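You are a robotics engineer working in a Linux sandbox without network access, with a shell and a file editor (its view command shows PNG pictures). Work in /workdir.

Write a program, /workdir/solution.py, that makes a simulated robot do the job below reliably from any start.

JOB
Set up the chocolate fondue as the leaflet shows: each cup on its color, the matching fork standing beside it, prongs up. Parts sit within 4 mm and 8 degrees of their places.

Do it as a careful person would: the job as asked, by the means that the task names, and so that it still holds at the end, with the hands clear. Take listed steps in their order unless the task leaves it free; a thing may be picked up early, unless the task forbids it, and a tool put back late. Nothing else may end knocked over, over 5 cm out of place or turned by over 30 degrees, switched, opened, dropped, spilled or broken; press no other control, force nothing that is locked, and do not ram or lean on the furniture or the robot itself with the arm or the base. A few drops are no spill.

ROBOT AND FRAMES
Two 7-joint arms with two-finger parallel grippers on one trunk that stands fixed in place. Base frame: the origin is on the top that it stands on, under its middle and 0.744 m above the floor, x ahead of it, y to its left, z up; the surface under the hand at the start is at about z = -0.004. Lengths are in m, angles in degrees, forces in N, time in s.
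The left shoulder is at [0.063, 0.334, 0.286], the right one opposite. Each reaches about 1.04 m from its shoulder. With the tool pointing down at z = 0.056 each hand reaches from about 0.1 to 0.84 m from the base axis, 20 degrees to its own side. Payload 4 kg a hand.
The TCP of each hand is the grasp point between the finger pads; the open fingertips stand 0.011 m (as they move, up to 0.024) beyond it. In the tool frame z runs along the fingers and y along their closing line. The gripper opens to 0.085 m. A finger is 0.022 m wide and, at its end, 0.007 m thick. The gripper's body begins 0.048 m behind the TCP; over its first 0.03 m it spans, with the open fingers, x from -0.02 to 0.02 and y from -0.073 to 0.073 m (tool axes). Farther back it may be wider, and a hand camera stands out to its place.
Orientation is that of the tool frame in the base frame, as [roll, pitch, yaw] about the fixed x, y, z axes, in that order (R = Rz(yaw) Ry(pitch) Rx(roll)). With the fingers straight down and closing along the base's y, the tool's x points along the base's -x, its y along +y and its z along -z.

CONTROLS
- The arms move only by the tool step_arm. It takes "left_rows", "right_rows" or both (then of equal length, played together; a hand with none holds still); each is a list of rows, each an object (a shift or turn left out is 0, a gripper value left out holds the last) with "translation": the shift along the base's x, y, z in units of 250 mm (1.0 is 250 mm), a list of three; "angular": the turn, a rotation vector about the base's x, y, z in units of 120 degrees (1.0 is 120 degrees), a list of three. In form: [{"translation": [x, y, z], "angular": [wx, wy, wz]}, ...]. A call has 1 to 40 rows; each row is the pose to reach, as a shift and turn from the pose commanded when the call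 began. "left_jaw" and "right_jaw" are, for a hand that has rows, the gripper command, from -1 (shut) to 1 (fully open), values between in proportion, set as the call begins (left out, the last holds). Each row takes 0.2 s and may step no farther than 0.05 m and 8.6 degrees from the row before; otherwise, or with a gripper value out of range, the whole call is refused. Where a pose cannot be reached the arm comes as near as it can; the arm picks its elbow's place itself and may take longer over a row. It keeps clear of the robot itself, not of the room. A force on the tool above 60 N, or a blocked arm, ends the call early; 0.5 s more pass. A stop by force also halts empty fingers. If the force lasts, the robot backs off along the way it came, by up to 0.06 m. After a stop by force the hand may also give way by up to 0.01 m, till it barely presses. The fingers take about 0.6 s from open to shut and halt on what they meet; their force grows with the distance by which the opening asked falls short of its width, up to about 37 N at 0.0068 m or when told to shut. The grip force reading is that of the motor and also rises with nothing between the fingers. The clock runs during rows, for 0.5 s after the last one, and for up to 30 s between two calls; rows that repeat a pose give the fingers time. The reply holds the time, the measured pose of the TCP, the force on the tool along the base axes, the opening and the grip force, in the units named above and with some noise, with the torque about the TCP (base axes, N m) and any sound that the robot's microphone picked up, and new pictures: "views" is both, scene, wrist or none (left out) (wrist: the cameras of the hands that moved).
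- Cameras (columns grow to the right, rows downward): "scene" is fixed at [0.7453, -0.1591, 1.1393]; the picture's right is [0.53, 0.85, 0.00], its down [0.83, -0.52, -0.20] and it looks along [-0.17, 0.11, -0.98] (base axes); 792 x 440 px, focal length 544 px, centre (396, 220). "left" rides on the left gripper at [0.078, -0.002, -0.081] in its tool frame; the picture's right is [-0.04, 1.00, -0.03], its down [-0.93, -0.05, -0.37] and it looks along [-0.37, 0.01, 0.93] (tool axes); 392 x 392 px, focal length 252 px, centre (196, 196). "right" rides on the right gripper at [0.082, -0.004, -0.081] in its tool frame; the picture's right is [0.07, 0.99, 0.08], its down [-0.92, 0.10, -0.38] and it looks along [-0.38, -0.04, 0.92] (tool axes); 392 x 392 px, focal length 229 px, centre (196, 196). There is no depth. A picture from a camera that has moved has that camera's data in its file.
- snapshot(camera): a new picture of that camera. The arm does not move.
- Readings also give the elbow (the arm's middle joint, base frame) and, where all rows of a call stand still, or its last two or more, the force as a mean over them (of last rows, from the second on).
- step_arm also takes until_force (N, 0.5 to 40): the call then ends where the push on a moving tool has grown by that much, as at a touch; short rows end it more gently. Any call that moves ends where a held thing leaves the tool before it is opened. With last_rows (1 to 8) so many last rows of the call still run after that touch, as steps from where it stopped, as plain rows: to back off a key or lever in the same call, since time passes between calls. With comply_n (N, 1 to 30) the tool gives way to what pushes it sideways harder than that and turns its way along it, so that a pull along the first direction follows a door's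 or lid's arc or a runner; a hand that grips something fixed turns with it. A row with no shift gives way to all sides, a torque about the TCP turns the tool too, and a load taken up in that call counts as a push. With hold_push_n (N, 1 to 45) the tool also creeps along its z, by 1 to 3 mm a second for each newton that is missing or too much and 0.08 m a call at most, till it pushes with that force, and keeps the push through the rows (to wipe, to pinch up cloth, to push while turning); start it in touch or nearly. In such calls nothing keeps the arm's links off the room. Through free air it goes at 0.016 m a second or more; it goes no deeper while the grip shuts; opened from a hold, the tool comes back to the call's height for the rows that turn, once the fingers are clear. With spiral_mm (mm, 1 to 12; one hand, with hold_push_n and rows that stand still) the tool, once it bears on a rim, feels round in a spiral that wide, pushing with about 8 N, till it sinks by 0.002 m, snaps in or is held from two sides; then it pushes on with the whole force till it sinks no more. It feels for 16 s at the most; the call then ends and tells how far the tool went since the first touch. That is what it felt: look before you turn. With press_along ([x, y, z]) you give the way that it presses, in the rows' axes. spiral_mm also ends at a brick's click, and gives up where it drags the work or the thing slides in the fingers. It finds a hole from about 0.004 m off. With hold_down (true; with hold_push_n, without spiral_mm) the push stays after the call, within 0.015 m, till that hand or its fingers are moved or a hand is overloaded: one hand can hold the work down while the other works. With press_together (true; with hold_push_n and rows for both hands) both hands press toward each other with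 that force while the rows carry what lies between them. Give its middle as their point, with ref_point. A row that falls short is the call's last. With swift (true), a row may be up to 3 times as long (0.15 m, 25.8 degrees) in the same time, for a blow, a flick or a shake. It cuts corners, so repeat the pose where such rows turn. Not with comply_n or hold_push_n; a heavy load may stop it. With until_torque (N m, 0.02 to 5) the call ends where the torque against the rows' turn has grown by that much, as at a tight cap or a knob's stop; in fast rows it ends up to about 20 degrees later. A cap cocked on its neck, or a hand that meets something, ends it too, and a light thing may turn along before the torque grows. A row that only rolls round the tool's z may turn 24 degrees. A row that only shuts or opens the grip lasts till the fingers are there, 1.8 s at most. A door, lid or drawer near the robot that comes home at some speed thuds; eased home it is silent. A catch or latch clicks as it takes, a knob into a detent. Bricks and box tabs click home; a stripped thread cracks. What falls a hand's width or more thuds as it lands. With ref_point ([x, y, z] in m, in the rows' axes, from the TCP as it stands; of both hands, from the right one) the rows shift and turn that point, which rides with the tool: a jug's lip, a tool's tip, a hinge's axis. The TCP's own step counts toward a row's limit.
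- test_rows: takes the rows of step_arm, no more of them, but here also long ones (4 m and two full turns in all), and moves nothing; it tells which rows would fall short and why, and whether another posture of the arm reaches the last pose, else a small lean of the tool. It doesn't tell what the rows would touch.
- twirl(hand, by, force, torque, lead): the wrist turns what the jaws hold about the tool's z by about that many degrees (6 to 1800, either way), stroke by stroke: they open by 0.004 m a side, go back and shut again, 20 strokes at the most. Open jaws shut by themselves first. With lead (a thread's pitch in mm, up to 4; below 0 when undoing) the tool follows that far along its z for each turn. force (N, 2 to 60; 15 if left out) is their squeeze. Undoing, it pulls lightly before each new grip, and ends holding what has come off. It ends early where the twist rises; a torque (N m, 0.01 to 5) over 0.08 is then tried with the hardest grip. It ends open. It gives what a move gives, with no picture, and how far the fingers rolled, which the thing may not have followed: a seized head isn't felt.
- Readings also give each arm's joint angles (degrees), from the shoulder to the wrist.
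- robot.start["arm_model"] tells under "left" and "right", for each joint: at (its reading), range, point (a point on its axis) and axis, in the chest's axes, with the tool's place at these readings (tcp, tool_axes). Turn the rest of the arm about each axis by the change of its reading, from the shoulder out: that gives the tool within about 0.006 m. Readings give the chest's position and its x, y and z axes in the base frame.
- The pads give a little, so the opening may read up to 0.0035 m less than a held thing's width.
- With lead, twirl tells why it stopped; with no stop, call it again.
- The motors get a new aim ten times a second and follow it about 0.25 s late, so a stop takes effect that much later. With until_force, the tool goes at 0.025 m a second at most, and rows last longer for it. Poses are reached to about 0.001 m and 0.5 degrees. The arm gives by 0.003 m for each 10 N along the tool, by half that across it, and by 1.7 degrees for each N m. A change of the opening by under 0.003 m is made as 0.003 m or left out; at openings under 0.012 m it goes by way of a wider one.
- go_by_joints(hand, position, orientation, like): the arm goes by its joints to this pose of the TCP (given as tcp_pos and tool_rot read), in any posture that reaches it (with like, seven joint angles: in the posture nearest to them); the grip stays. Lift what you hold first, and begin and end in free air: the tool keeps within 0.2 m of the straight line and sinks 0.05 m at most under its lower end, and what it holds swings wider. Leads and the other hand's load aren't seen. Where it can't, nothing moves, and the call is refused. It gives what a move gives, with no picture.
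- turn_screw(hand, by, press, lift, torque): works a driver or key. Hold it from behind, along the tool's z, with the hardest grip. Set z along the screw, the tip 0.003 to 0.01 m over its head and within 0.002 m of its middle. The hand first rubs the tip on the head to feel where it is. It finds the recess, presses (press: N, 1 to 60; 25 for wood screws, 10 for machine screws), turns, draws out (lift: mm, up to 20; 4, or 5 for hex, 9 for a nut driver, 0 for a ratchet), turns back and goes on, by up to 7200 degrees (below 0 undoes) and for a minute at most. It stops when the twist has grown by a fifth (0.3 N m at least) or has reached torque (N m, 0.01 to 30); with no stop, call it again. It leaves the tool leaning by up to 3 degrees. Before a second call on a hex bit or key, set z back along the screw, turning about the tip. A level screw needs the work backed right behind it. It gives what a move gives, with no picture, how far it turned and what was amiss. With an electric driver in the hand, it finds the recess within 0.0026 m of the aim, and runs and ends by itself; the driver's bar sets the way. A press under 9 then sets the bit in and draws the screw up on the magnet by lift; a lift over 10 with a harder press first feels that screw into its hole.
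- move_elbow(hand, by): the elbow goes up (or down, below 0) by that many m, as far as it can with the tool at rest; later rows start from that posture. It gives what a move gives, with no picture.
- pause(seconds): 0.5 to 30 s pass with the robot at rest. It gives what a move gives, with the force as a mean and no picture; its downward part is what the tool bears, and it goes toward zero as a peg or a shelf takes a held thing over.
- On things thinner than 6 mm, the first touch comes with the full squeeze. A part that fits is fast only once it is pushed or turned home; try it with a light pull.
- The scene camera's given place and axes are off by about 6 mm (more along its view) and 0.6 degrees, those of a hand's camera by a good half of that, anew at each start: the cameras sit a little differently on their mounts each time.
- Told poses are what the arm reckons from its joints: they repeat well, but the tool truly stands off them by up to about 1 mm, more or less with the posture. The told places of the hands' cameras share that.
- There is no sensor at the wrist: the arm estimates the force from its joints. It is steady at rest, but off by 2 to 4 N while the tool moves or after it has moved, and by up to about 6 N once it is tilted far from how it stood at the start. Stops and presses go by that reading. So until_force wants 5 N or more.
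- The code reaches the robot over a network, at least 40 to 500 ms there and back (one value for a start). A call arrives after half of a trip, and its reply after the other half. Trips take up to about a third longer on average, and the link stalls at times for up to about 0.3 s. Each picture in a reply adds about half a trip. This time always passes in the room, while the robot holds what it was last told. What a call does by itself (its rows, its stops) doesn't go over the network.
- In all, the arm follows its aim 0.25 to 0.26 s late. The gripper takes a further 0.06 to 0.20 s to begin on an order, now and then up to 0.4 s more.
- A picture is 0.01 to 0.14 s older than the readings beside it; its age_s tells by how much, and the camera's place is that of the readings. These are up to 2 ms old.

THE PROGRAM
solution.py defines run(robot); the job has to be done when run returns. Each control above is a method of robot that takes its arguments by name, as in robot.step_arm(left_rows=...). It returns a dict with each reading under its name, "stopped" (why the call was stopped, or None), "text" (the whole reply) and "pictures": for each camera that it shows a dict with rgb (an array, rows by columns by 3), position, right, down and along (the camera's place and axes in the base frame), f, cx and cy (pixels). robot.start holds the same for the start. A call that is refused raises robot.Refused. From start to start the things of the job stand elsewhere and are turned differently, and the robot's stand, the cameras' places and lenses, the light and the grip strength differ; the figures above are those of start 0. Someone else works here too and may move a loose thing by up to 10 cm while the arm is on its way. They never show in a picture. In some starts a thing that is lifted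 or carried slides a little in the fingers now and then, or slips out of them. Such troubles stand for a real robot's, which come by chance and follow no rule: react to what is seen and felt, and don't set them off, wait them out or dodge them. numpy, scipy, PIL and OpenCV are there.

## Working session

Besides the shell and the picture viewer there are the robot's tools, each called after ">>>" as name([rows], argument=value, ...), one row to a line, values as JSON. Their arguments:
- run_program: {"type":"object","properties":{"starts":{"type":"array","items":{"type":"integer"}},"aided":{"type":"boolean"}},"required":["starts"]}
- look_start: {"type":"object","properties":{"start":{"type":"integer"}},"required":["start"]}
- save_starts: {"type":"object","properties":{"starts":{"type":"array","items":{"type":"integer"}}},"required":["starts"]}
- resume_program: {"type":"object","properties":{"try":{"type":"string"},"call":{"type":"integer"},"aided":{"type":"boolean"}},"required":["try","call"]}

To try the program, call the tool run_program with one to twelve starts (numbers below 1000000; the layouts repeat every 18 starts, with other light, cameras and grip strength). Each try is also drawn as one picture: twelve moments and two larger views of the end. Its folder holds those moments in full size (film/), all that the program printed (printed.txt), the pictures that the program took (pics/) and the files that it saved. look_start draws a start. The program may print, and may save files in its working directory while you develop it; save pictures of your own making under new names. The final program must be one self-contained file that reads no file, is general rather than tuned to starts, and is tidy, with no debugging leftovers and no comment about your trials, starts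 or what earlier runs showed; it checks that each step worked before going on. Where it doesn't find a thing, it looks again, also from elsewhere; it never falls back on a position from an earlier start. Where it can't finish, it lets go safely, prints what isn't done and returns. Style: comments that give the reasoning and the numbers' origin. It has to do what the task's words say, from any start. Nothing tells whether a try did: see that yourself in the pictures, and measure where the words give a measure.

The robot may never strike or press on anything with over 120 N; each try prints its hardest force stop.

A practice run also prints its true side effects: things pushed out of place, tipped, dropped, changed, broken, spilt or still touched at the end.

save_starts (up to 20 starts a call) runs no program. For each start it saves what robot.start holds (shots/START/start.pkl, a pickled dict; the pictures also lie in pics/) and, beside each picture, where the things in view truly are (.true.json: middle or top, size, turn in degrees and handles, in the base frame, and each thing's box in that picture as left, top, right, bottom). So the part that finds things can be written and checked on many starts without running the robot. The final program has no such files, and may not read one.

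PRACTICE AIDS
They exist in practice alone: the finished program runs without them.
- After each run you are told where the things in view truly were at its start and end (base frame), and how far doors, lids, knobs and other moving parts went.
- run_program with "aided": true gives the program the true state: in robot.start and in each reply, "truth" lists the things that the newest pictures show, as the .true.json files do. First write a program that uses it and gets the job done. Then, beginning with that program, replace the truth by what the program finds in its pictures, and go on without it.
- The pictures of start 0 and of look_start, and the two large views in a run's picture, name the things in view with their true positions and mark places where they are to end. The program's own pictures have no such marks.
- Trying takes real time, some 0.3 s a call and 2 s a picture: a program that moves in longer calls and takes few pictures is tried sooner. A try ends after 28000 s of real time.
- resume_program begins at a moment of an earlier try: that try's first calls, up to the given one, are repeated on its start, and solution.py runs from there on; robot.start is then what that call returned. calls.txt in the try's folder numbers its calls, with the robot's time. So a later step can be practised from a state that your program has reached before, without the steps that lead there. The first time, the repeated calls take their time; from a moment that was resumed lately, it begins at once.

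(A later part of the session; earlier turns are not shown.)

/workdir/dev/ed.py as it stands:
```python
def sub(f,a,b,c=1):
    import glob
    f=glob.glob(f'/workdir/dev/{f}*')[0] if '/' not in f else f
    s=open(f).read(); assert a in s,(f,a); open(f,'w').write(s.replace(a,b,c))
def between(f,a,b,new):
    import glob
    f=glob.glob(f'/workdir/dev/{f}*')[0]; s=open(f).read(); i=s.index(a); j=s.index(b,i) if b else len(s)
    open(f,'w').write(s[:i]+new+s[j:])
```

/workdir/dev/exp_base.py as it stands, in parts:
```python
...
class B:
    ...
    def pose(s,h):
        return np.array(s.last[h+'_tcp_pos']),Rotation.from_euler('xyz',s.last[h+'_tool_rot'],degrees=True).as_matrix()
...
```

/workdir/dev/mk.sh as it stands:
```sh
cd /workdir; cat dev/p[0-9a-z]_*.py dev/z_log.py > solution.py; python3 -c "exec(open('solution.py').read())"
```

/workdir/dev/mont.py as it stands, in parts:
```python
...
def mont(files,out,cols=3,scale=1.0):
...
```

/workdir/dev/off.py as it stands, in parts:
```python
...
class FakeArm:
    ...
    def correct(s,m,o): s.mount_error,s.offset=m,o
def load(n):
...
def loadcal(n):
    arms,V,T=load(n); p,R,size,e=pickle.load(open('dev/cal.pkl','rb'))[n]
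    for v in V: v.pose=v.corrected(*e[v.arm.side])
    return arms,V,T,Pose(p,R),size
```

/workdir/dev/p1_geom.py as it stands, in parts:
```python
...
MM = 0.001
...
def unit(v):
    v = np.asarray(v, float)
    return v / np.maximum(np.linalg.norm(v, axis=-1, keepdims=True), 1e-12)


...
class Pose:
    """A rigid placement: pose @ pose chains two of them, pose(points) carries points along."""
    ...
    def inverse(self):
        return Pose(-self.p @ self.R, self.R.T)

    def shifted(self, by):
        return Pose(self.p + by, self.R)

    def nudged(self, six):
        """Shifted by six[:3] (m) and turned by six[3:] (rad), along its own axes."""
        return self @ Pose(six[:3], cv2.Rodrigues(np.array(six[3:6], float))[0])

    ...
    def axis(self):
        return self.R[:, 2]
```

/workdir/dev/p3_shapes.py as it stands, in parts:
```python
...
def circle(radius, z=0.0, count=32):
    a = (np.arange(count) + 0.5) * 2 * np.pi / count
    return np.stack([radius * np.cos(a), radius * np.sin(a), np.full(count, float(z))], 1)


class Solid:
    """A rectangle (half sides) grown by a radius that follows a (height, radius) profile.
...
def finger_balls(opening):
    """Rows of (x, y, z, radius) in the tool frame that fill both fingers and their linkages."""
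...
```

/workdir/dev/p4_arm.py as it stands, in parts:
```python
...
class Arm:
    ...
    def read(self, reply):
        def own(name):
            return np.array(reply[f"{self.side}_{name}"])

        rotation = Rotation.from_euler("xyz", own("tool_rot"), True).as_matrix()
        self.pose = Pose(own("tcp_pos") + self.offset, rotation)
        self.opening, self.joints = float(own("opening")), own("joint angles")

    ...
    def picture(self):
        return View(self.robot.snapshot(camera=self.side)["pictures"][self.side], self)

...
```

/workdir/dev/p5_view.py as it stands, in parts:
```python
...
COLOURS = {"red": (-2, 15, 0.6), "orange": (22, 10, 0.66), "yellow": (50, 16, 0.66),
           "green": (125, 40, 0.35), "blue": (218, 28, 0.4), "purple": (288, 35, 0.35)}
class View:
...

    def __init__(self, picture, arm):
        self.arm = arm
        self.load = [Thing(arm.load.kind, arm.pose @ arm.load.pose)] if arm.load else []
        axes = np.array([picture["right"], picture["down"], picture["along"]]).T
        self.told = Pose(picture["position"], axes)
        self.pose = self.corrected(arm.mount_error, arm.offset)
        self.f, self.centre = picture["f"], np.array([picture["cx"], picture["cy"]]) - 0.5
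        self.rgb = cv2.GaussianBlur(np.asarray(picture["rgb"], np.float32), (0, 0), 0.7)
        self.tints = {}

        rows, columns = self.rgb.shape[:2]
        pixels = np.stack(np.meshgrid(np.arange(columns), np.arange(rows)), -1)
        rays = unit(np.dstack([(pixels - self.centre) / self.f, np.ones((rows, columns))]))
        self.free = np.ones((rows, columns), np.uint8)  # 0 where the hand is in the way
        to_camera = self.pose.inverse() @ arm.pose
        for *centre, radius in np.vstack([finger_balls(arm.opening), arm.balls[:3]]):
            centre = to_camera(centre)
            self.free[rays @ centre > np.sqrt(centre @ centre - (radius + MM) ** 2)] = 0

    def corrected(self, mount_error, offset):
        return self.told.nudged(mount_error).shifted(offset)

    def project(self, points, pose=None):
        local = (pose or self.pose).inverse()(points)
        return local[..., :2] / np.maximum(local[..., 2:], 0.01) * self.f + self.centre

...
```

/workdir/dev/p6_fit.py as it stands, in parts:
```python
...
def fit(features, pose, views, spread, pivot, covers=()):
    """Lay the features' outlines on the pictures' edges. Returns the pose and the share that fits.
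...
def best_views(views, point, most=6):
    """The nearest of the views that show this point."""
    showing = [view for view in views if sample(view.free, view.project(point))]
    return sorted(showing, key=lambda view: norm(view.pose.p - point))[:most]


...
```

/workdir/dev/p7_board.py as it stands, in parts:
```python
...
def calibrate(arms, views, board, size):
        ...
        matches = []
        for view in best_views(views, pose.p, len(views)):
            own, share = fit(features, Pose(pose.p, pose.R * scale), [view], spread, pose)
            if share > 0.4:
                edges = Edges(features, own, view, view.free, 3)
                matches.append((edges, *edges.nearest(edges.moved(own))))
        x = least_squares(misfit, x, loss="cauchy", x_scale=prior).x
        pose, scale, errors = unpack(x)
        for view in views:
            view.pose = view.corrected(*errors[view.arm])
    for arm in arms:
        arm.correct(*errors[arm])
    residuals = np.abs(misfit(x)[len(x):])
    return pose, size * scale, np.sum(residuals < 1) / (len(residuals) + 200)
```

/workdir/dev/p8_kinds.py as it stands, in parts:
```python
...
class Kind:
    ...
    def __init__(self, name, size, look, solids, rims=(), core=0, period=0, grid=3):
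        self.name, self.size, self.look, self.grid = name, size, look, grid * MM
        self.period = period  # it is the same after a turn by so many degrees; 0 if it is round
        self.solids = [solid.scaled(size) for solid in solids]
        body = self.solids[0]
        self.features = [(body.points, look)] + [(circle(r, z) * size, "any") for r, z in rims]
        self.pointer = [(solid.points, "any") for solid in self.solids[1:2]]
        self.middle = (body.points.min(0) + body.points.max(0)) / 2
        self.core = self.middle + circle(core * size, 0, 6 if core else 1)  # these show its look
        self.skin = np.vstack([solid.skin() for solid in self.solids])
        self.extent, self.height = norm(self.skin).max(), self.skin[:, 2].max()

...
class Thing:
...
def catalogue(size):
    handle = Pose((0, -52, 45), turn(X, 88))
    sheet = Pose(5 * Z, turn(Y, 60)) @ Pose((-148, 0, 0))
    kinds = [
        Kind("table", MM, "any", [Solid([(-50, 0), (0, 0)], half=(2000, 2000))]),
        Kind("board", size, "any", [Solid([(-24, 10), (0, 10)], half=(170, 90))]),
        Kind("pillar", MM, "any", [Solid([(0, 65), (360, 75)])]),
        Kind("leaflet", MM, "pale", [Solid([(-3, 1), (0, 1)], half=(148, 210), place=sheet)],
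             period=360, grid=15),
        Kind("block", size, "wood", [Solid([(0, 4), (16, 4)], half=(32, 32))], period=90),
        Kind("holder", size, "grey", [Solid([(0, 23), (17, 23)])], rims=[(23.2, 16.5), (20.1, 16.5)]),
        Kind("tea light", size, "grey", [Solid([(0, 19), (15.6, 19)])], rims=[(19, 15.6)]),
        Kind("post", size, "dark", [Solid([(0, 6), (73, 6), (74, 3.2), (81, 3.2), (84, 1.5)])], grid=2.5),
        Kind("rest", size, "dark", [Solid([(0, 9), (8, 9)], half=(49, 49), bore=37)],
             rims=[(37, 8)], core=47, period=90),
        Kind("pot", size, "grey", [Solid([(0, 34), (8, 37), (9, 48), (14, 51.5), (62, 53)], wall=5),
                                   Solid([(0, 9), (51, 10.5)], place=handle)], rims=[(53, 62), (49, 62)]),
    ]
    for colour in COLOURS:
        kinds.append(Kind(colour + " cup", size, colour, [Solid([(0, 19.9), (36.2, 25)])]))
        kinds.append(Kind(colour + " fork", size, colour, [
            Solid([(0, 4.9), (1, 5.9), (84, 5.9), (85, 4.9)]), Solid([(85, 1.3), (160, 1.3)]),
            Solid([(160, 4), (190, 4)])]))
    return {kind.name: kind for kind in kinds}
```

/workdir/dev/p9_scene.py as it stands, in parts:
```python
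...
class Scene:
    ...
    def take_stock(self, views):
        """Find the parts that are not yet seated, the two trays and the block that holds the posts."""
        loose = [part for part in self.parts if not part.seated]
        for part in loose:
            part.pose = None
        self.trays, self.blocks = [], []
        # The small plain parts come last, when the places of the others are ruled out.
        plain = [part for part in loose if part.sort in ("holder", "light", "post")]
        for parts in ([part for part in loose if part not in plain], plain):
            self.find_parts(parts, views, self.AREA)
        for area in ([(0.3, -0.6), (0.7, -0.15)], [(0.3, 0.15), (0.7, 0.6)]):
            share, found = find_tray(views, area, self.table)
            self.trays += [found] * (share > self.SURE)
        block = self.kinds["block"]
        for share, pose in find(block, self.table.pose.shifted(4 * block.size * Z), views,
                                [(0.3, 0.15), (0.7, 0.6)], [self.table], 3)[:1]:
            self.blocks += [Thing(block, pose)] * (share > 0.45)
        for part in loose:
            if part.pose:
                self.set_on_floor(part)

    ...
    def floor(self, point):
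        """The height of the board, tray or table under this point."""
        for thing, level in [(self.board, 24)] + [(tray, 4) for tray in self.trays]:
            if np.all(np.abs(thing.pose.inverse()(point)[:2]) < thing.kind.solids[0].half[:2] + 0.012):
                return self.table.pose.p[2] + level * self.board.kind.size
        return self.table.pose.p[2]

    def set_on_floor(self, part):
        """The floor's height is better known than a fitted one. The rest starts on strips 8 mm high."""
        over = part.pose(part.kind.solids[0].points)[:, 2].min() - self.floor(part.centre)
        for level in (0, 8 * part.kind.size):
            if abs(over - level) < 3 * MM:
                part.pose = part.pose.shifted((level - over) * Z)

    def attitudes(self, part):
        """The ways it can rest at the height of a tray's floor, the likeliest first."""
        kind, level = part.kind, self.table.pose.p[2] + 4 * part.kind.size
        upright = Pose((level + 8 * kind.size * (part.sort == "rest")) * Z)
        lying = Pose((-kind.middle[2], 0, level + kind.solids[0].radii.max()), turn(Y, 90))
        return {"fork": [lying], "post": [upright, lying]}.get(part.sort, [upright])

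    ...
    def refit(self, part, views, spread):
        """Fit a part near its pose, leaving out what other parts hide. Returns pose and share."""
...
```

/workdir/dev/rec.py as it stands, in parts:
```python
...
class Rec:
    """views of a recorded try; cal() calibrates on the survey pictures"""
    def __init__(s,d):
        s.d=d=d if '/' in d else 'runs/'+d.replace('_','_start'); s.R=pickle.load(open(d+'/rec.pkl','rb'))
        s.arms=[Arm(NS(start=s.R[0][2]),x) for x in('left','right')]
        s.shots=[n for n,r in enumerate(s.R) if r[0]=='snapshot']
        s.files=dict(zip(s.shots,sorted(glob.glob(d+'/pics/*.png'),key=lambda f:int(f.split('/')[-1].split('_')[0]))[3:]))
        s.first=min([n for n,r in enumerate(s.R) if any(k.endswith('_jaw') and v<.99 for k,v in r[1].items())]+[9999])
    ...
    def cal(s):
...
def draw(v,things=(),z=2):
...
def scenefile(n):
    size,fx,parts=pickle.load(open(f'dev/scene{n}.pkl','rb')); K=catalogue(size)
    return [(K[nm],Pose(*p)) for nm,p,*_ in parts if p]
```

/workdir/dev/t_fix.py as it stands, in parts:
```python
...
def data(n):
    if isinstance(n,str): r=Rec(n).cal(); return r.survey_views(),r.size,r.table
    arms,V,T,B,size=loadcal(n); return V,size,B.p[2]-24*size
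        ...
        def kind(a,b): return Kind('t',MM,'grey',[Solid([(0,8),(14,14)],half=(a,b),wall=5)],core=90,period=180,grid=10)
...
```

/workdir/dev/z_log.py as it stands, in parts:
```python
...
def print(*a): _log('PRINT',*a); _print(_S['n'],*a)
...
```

View /workdir/pics/m.png

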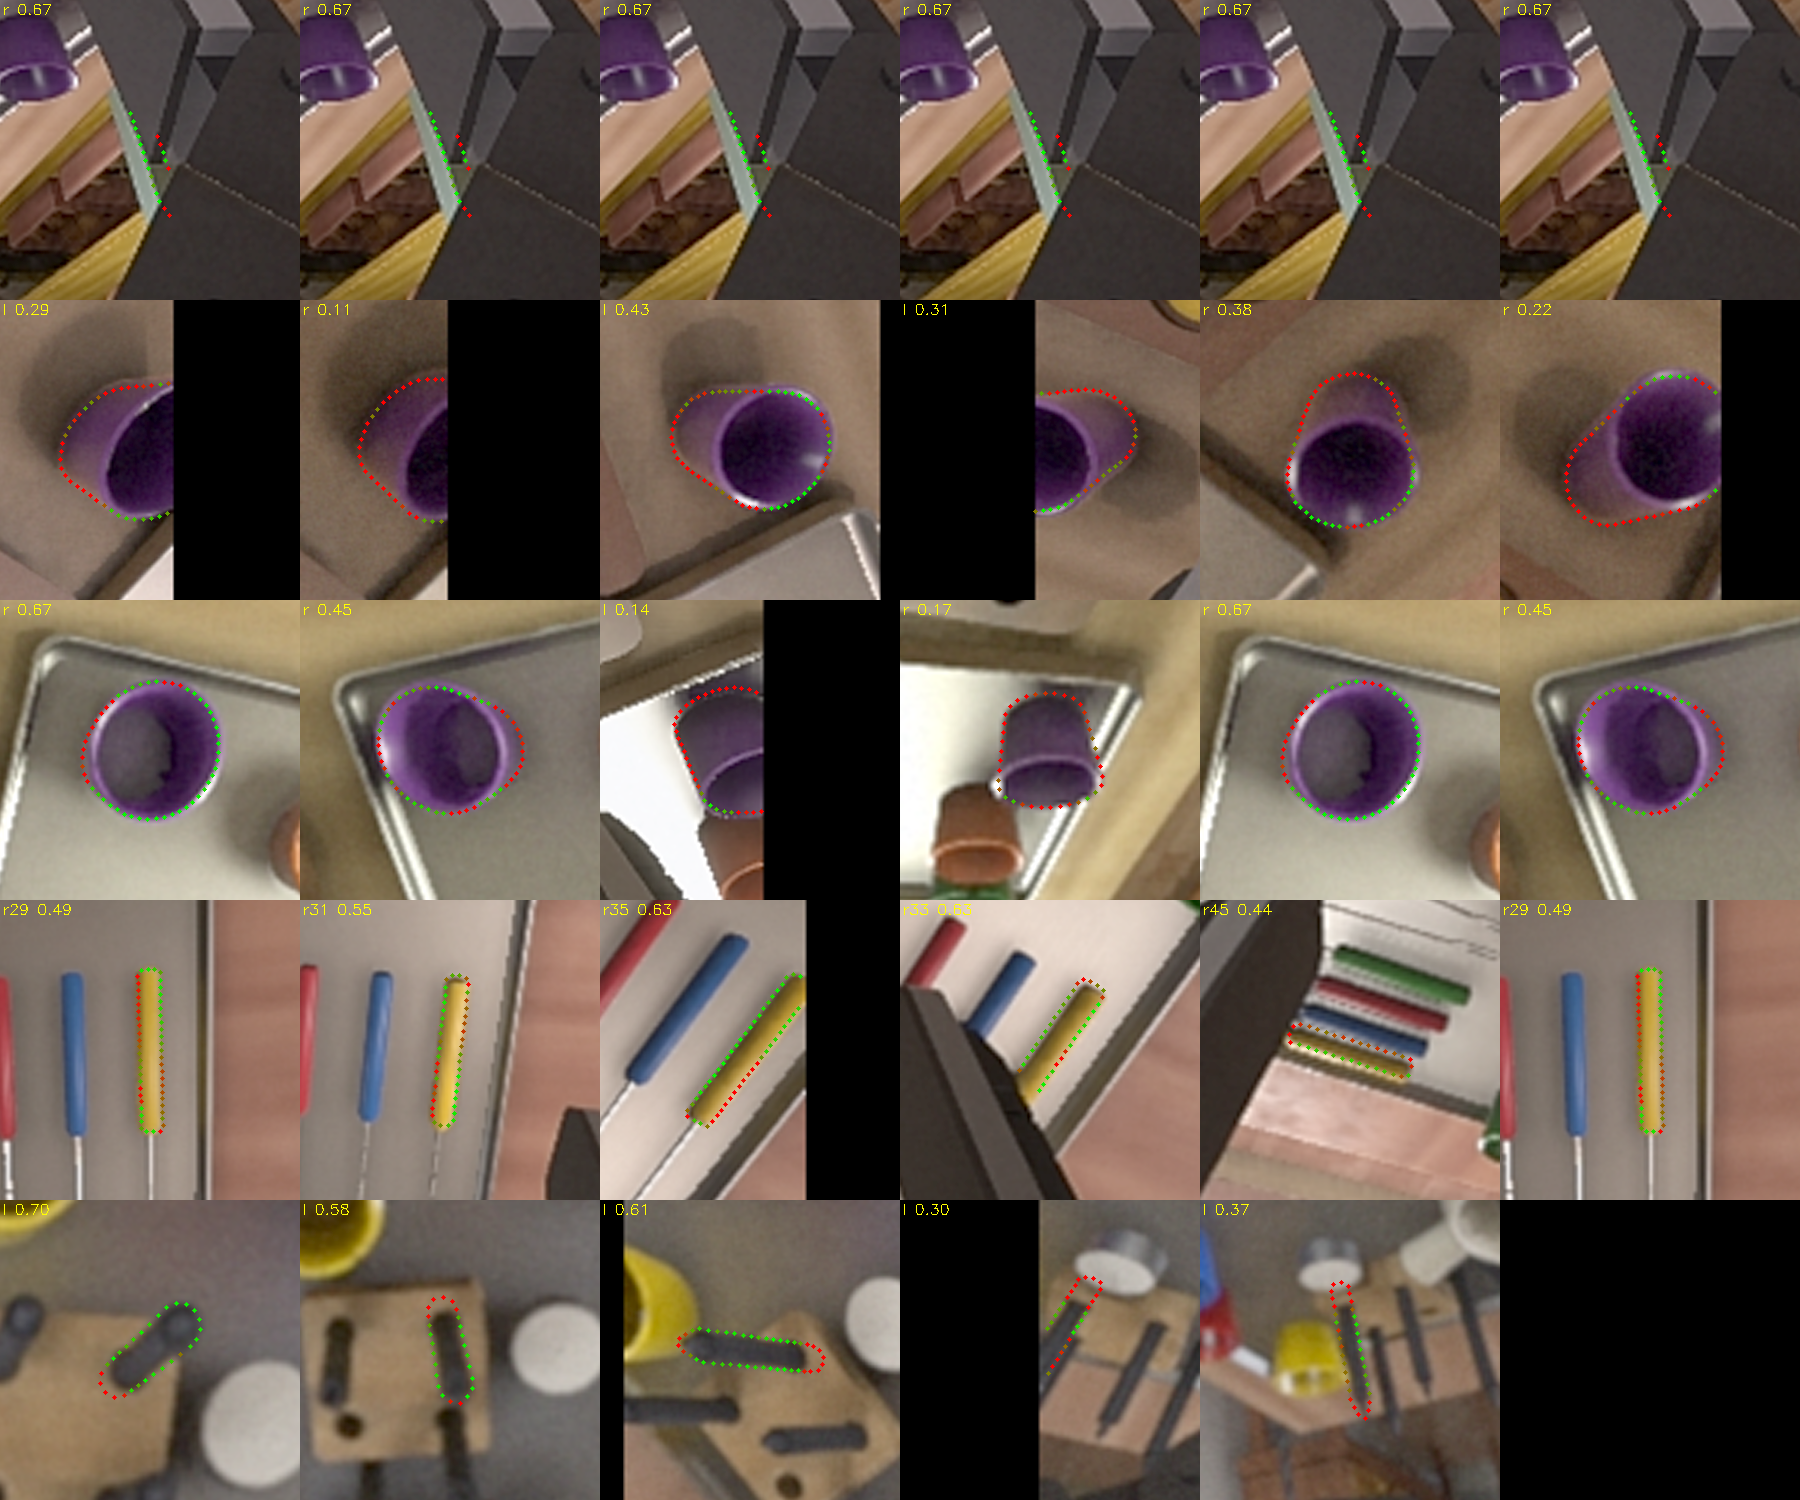

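```bash
cd /workdir && python3 - <<'EOF'
exec(open('/workdir/dev/ed.py').read())
between('p5','    def __init__(self, picture, arm):','    def corrected','''    def __init__(self, picture, arm):
        self.arm, self.opening = arm, arm.opening
        self.load = [Thing(arm.load.kind, arm.pose @ arm.load.pose)] if arm.load else []
        axes = np.array([picture["right"], picture["down"], picture["along"]]).T
        self.told = Pose(picture["position"], axes)
        self.mount = arm.pose.shifted(-arm.offset).inverse() @ self.told
        self.f, self.centre = picture["f"], np.array([picture["cx"], picture["cy"]]) - 0.5
        self.rgb = cv2.GaussianBlur(np.asarray(picture["rgb"], np.float32), (0, 0), 0.7)
        self.take_calibration()

    def take_calibration(self):
        """Work out where the camera truly was, and which of its pixels the hand leaves free."""
        arm, (rows, columns) = self.arm, self.rgb.shape[:2]
        self.pose, self.tints = self.corrected(arm.mount_error, arm.offset), {}
        pixels = np.stack(np.meshgrid(np.arange(columns), np.arange(rows)), -1)
        rays = unit(np.dstack([(pixels - self.centre) / self.f, np.ones((rows, columns))]))
        self.free = np.ones((rows, columns), np.uint8)
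        to_camera = self.mount.nudged(arm.mount_error).inverse()
        for *centre, radius in np.vstack([finger_balls(self.opening), arm.balls[:3]]):
            centre = to_camera(centre)
            self.free[rays @ centre > np.sqrt(centre @ centre - (radius + MM) ** 2)] = 0

''')
sub('p7','''        for view in views:
            view.pose = view.corrected(*errors[view.arm])
    for arm in arms:
        arm.correct(*errors[arm])
''','''        for arm in arms:
            arm.correct(*errors[arm])
        for view in views:
            view.take_calibration()
''')
sub('/workdir/dev/off.py',"    for v in V: v.pose=v.corrected(*e[v.arm.side])","    for a in arms.values(): a.correct(*e[a.side])\n    for v in V: v.take_calibration()")
EOF
cat > dev/t_cup.py <<'EOF'
__name__='x'; exec(open('/workdir/dev/t_fix.py').read())
res=collections.defaultdict(list)
for n in ['014_0','014_5',91,94,102,107]:
    V,size,table=data(n)
    for k,p in scenefile(n)[:6]:
        near=best_views(V,p(k.middle)); c=k.look; p=Pose(p.p)
        rim=lambda r,z,l=c:(circle(r,z)*size,l); sil=lambda a,b,h:(Solid([(0,a),(h,b)]).points*size,c)
        for nm,F in dict(sil=[sil(19.9,25,36.2)],sil2=[sil(19.9,25.7,35.5)],**{f'r{r}_{z}':[rim(r,z)] for r in(22.5,23,23.5,24,25,25.7) for z in(35,36)},any23=[rim(23,36,'any')],both=[sil(19.9,25.5,36),rim(23,36)]).items():
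            q,s=fit(F,p,near,(2,2,0,0,0,0),p); res[nm].append(s)
for k,v in res.items(): print(k,np.round([np.mean(v),np.min(v)],2))
EOF
python3 dev/t_cup.py; python3 - <<'EOF'
exec(open('/workdir/dev/rec.py').read())
a=Rec('014_0').cal()
v=a.view(53); w=a.view(76); u=a.view(342)
mont([draw(v,z=5)[300:1300,700:1550],draw(w,z=5)[800:1800,550:1450],draw(a.view(376),z=5)[600:1600,0:850]],'pics/m.png',3,.6)
EOF
```

```text
sil [0.58 0.34]
sil2 [0.57 0.34]
r22.5_35 [0.66 0.45]
r22.5_36 [0.68 0.47]
r23_35 [0.66 0.48]
r23_36 [0.68 0.48]
r23.5_35 [0.66 0.5 ]
r23.5_36 [0.69 0.48]
r24_35 [0.66 0.53]
r24_36 [0.68 0.56]
r25_35 [0.65 0.51]
r25_36 [0.67 0.54]
r25.7_35 [0.63 0.51]
r25.7_36 [0.65 0.53]
any23 [0.76 0.69]
both [0.6  0.44]
```

View /workdir/pics/m.png

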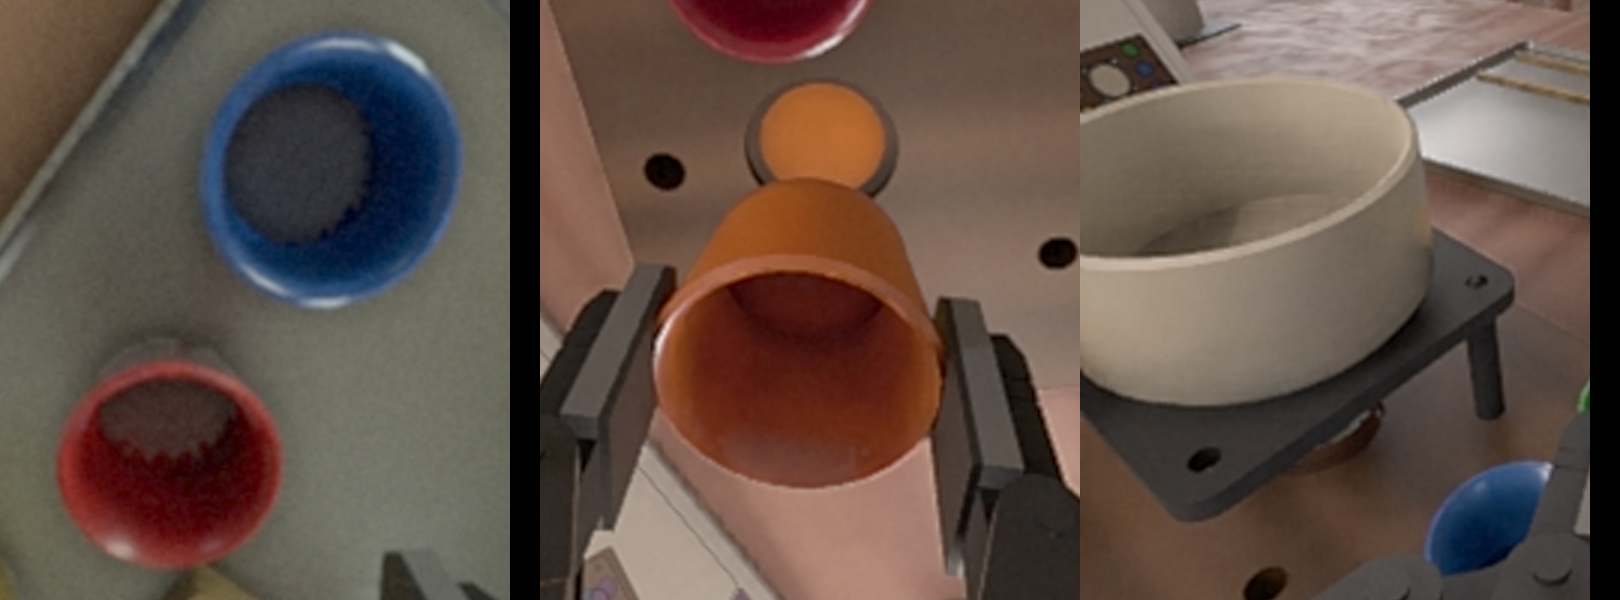

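```bash
cd /workdir && python3 - <<'EOF'
exec(open('/workdir/dev/ed.py').read())
sub('p8','''        self.features = [(body.points, look)] + [(circle(r, z) * size, "any") for r, z in rims]
''','''        self.features = [(body.points, look)]
        self.features += [(circle(r, z) * size, look if look in COLOURS else "any") for r, z in rims]
''')
sub('p8','[Solid([(0, 19.9), (36.2, 25)])]))','[Solid([(0, 19.9), (35, 25.5), (36, 24.7)])],\n                          rims=[(23, 36)]))')
between('p9','    def set_on_floor','    def attitudes','''    def set_on_floor(self, part, views):
        """The floor's height is better known than a fitted one. The rest starts on strips 8 mm high."""
        over = part.pose(part.kind.solids[0].points)[:, 2].min() - self.floor(part.centre)
        if part.sort == "rest" and over > 4 * MM:
            over -= 8 * part.kind.size
        free, free_share = self.refit(part, views, (1, 1, 1, 0, 0, 1))
        part.pose = part.pose.shifted(-over * Z)
        pose, share = self.refit(part, views, (2, 2, 0, 0, 0, 2))
        part.pose = pose if share > free_share - 0.1 else free

''')
sub('p9','self.set_on_floor(part)','self.set_on_floor(part, views)')
EOF
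(python3 dev/t_scene.py 014_0 91 94 > /tmp/a.txt 2>&1 &  python3 dev/t_scene.py 102 106 107 > /tmp/b.txt 2>&1; wait); cat /tmp/a.txt /tmp/b.txt; sh dev/mk.sh
```

```text
014_0 73s 2 1 1 ['yellow fork [-1.1 -0.5 -4.2]'] holh 0.73/0.50 teal 0.76/0.66 posp 0.70/0.61/0.60/0.58/0.41/0.00 blob 0.56/0.43
91 67s 2 1 1 ['post [ 291.1 -637.2   -3.4]', 'post [ 325.1 -670.4   -3.4]', 'post [ 315.1 -660.5   -3.4]'] resr 0.47/0.23 holh 0.65/0.53 teal 0.82/0.67 posp 0.74/0.51/0.51/0.48/0.47/0.28 blob 0.62/0.34
94 64s 2 1 1 ['red cup [-0.1 -1.   3.6]', 'orange cup [ 2.3 -2.3 -0.5]', 'green cup [ 2.6 -2.1 -0.5]', 'tea light [ 0.7 -0.2  2.2]', 'orange fork [ 1.8 -1.5  0.3]', 'yellow fork [ 1.3 -2.7 -2.6]'] purc 0.45/0.11 redf 0.49/0.39 holh 0.71/0.49 teal 0.82/0.63 posp 0.78/0.70/0.69/0.63/0.55/0.46 blob 0.63/0.39
102 76s 2 1 2 [] holh 0.67/0.46 teal 0.80/0.58 posp 0.72/0.67/0.62/0.57/0.27/0.20 blob 0.58/0.31
106 71s 2 1 1 [] holh 0.68/0.44 teal 0.79/0.60 posp 0.82/0.61/0.58/0.56/0.54/0.54 blob 0.58/0.43
107 71s 2 1 1 [] holh 0.74/0.50 teal 0.83/0.71 posp 0.66/0.65/0.63/0.63/0.00/0.00 blob 0.60/0.36
```

```bash
cd /workdir && python3 - <<'EOF'
__name__='x'; exec(open('/workdir/dev/t_fix.py').read())
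ims=[]
V,size,table=data(91); k,p=[x for x in scenefile(91) if x[0].name=='post'][1]
for v in best_views(V,p(k.middle))[:1]+[V[2]]:
    im=draw(v,[(k,p)]); cs,_=cv2.findContours(cv2.resize(1-v.free,None,fx=2,fy=2),cv2.RETR_LIST,cv2.CHAIN_APPROX_NONE); cv2.drawContours(im,cs,-1,(0,255,0),1); ims.append(im)
mont(ims,'pics/m.png',2,1)
for n in('014_0',94):
  V,size,table=data(n)
  for k,p in scenefile(n)[-6:]:
    p.p[2]=table+9.9*size; o=[]
    for v in best_views(V,p(k.middle)):
        q,s=fit(k.features,p,[v],(3,3,0,0,0,1),Pose(p(k.middle))); o.append(f'{V.index(v)}:{((q(k.middle)-p(k.middle))[:2]*1000).round(1)} {s:.2f}')
    print(n,k.name,*o)
EOF
```

```text
014_0 red fork 11:[-0.2 -0. ] 0.79 12:[ 0.6 -0.7] 0.76 14:[0.4 0.2] 0.80 8:[0.4 1.7] 0.68 19:[0.4 1.9] 0.76
014_0 orange fork 14:[ 0.2 -0.9] 0.66 18:[0.8 0.5] 0.56 9:[0.4 0.6] 0.53 20:[ 0.1 -0.4] 0.42 11:[-0.7 -0.6] 0.81 13:[-0.7 -1.1] 0.61
014_0 yellow fork 11:[-0.4 -0.2] 0.73 12:[0.7 1.1] 0.54 14:[0.7 2.9] 0.68 13:[0.3 2.1] 0.66 19:[1.4 5.4] 0.64
014_0 green fork 11:[0.2 0.3] 0.79 14:[-0.  -0.1] 0.87 12:[ 0.6 -0.4] 0.78 13:[-0.2 -0.2] 0.87 8:[0.4 0.9] 0.85 15:[-0.3  0.2] 0.85
014_0 blue fork 11:[-0.1  0. ] 0.84 12:[ 0.4 -0.3] 0.81 14:[0.2 0.3] 0.81 8:[0.9 0.7] 0.60 19:[0.1 2.3] 0.74
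014_0 purple fork 14:[ 0.4 -0.2] 0.83 11:[0.1 0.2] 0.71 13:[-0.8  0.2] 0.79 12:[ 0.1 -0.6] 0.69 21:[0.4 0. ] 0.78
94 red fork 11:[-0.3 -0.2] 0.71 12:[1.3 0. ] 0.69 14:[0.9 1. ] 0.53 13:[0.4 1.6] 0.49 19:[0.7 3.2] 0.26 20:[0.  0.5] 0.02
94 orange fork 14:[ 0.3 -0.6] 0.68 11:[-0.  -1.6] 0.65 13:[ 0.2 -0.2] 0.61 12:[-0.1 -0.9] 0.63 9:[-0.   2.9] 0.86
94 yellow fork 11:[-0.2 -0. ] 0.54 12:[1.4 5.5] 0.42 13:[0.8 2.5] 0.84 20:[0.7 5. ] 0.59
94 green fork 11:[-0.2 -0.7] 0.84 12:[ 1.7 -0.3] 0.82 14:[ 0.6 -1.3] 0.80 13:[0.4 1.1] 0.88 19:[0.4 2. ] 0.87 20:[0.3 2.7] 0.76
94 blue fork 11:[-0.3 -0.5] 0.84 12:[ 1.  -0.4] 0.81 14:[0.7 0.7] 0.77 13:[0.3 0.9] 0.75 19:[0.8 2.3] 0.35 20:[0.  1.7] 0.07
94 purple fork 14:[-1.2  2.1] 0.68 11:[-0.3 -0.3] 0.44 13:[0.1 2.6] 0.77 12:[ 0.6 -1.7] 0.61 9:[-0.6  2.2] 0.51
```

View /workdir/pics/m.png

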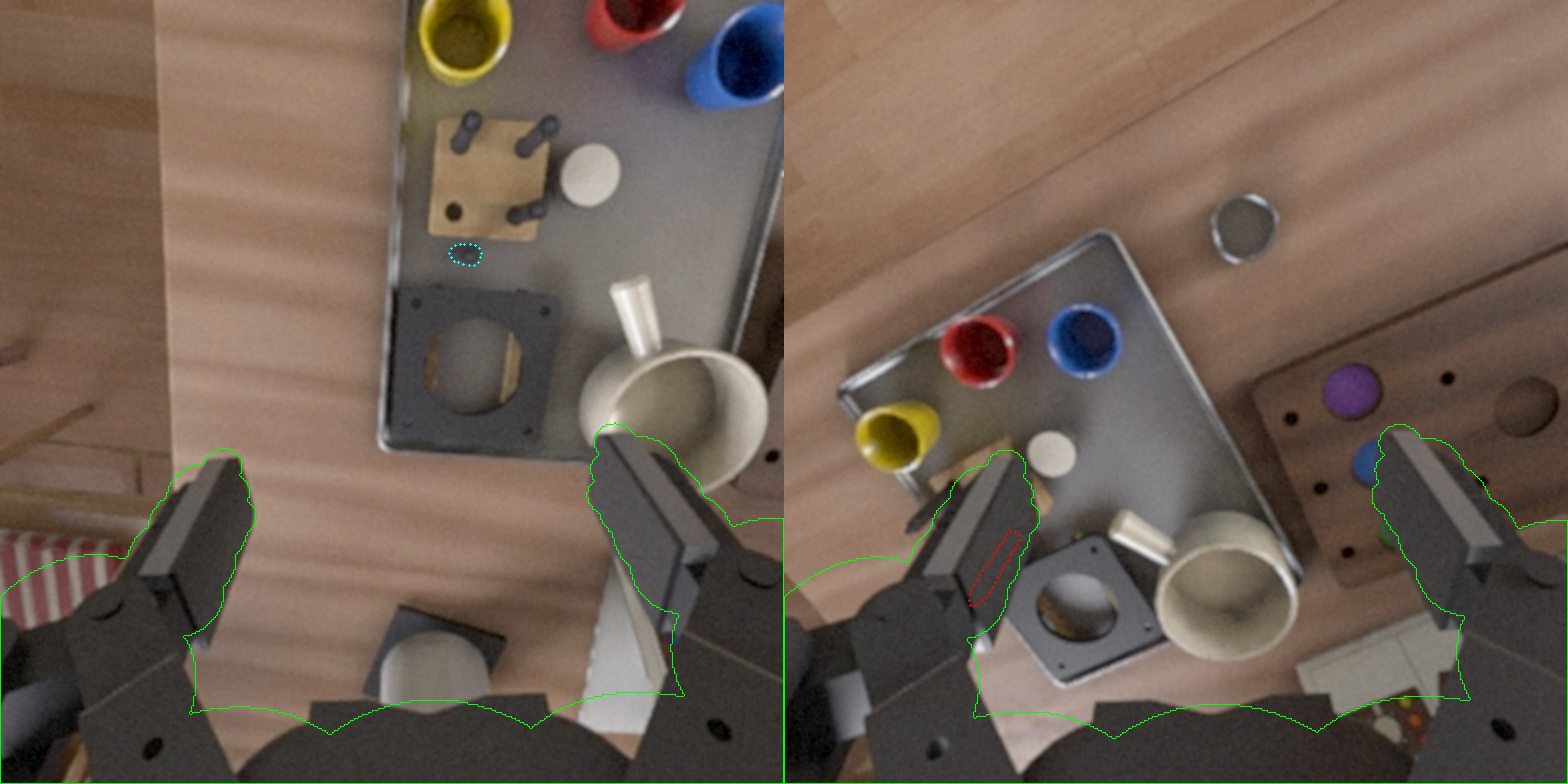

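```bash
cd /workdir && python3 - <<'EOF'
__name__='x'; exec(open('/workdir/dev/t_fix.py').read())
V,size,table=data('014_0'); S=scenefile('014_0')[-6:]
print(table,[(k.name,p(k.middle).round(4),p.p.round(4),p.axis.round(3)) for k,p in S])
for k,p in S: p.p[2]=table+9.9*size
ims=[]
for i in(11,12,14,19):
    v=V[i]; print([(t['name'],t['centre'],t['foot_top_z']) for t in v.truth if 'fork' in t['name']])
    c=(v.project(S[4][1](S[4][0].middle))*7).astype(int); im=np.pad(draw(v,S,7),((400,400),(400,400),(0,0))); ims.append(im[c[1]:c[1]+800,c[0]:c[0]+800])
mont(ims,'pics/m.png',2,.9)
EOF
```

```text
-0.004096221883595898 [('red fork', array([ 0.4513, -0.4202,  0.0053]), array([ 0.4908, -0.429 ,  0.0053]), array([-0.976,  0.218,  0.   ])), ('orange fork', array([ 0.3851, -0.2749,  0.0053]), array([ 0.3468, -0.262 ,  0.0053]), array([ 0.948, -0.319,  0.   ])), ('yellow fork', array([ 0.4345, -0.4957,  0.0018]), array([ 0.4739, -0.5047,  0.0018]), array([-0.975,  0.224,  0.   ])), ('green fork', array([ 0.4599, -0.383 ,  0.0053]), array([ 0.4993, -0.3918,  0.0053]), array([-0.976,  0.218,  0.   ])), ('blue fork', array([ 0.4432, -0.4572,  0.0053]), array([ 0.4826, -0.466 ,  0.0053]), array([-0.976,  0.217,  0.   ])), ('purple fork', array([ 0.372 , -0.3256,  0.0053]), array([ 0.3319, -0.3207,  0.0053]), array([ 0.993, -0.122,  0.   ]))]
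[('red fondue fork', [0.404, -0.41, 0.006], [0.0, 0.011]), ('orange fondue fork', [0.433, -0.292, 0.006], [0.0, 0.011]), ('yellow fondue fork', [0.387, -0.484, 0.006], [0.0, 0.011])]
[('red fondue fork', [0.404, -0.41, 0.006], [0.0, 0.011]), ('orange fondue fork', [0.433, -0.292, 0.006], [0.0, 0.011]), ('yellow fondue fork', [0.387, -0.484, 0.006], [0.0, 0.011])]
[('red fondue fork', [0.404, -0.41, 0.006], [0.0, 0.011]), ('orange fondue fork', [0.433, -0.292, 0.006], [0.0, 0.011]), ('yellow fondue fork', [0.387, -0.484, 0.006], [0.0, 0.011])]
[('red fondue fork', [0.404, -0.41, 0.006], [0.0, 0.011]), ('orange fondue fork', [0.433, -0.292, 0.006], [0.0, 0.011]), ('yellow fondue fork', [0.387, -0.484, 0.006], [0.0, 0.011])]
```

View /workdir/pics/m.png

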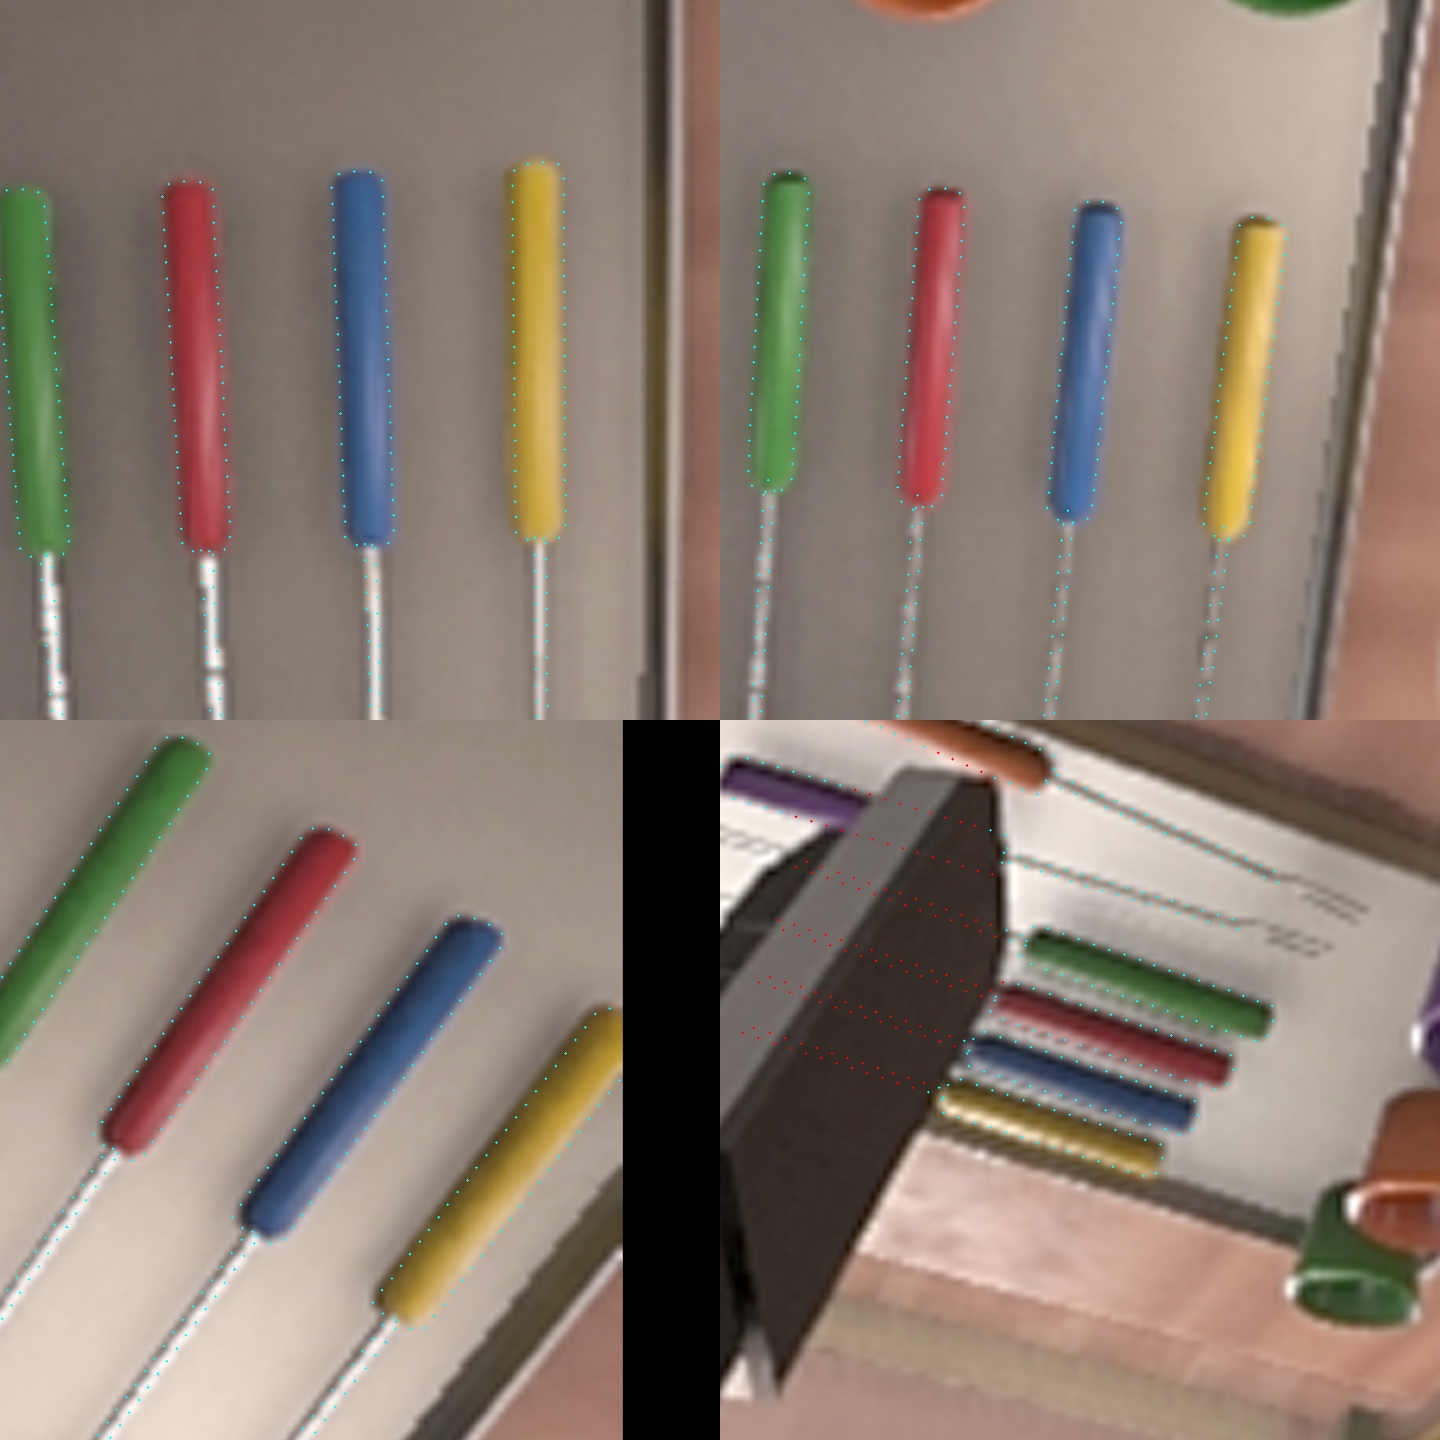

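```bash
cd /workdir && ls && ls dev && wc -l dev/p*_*.py
```

```text
dev
pics
runs
shots
solution.py
start0
ba0.py
base0.py
cal.pkl
ed.py
exp_base.py
lg.sh
meas.py
mk.sh
mont.py
moves.py
off.py
ortho_all.py
p1_geom.py
p2_kin.py
p3_shapes.py
p4_arm.py
p5_view.py
p6_fit.py
p7_board.py
p8_kinds.py
p9_scene.py
pa_plan.py
pb_job.py
rec.py
scene014_0.pkl
scene014_5.pkl
scene100.pkl
scene101.pkl
scene102.pkl
scene106.pkl
scene107.pkl
scene91.pkl
scene92.pkl
scene94.pkl
scene96.pkl
sh.py
t_cal.py
t_cup.py
t_find.py
t_fix.py
t_leaf.py
t_plan.py
t_scene.py
t_shape.py
t_tray.py
x_collect.py
z_log.py
   81 dev/p1_geom.py
   94 dev/p2_kin.py
   89 dev/p3_shapes.py
  171 dev/p4_arm.py
   98 dev/p5_view.py
  183 dev/p6_fit.py
   75 dev/p7_board.py
   67 dev/p8_kinds.py
  228 dev/p9_scene.py
   97 dev/pa_plan.py
  241 dev/pb_job.py
 1424 total
```

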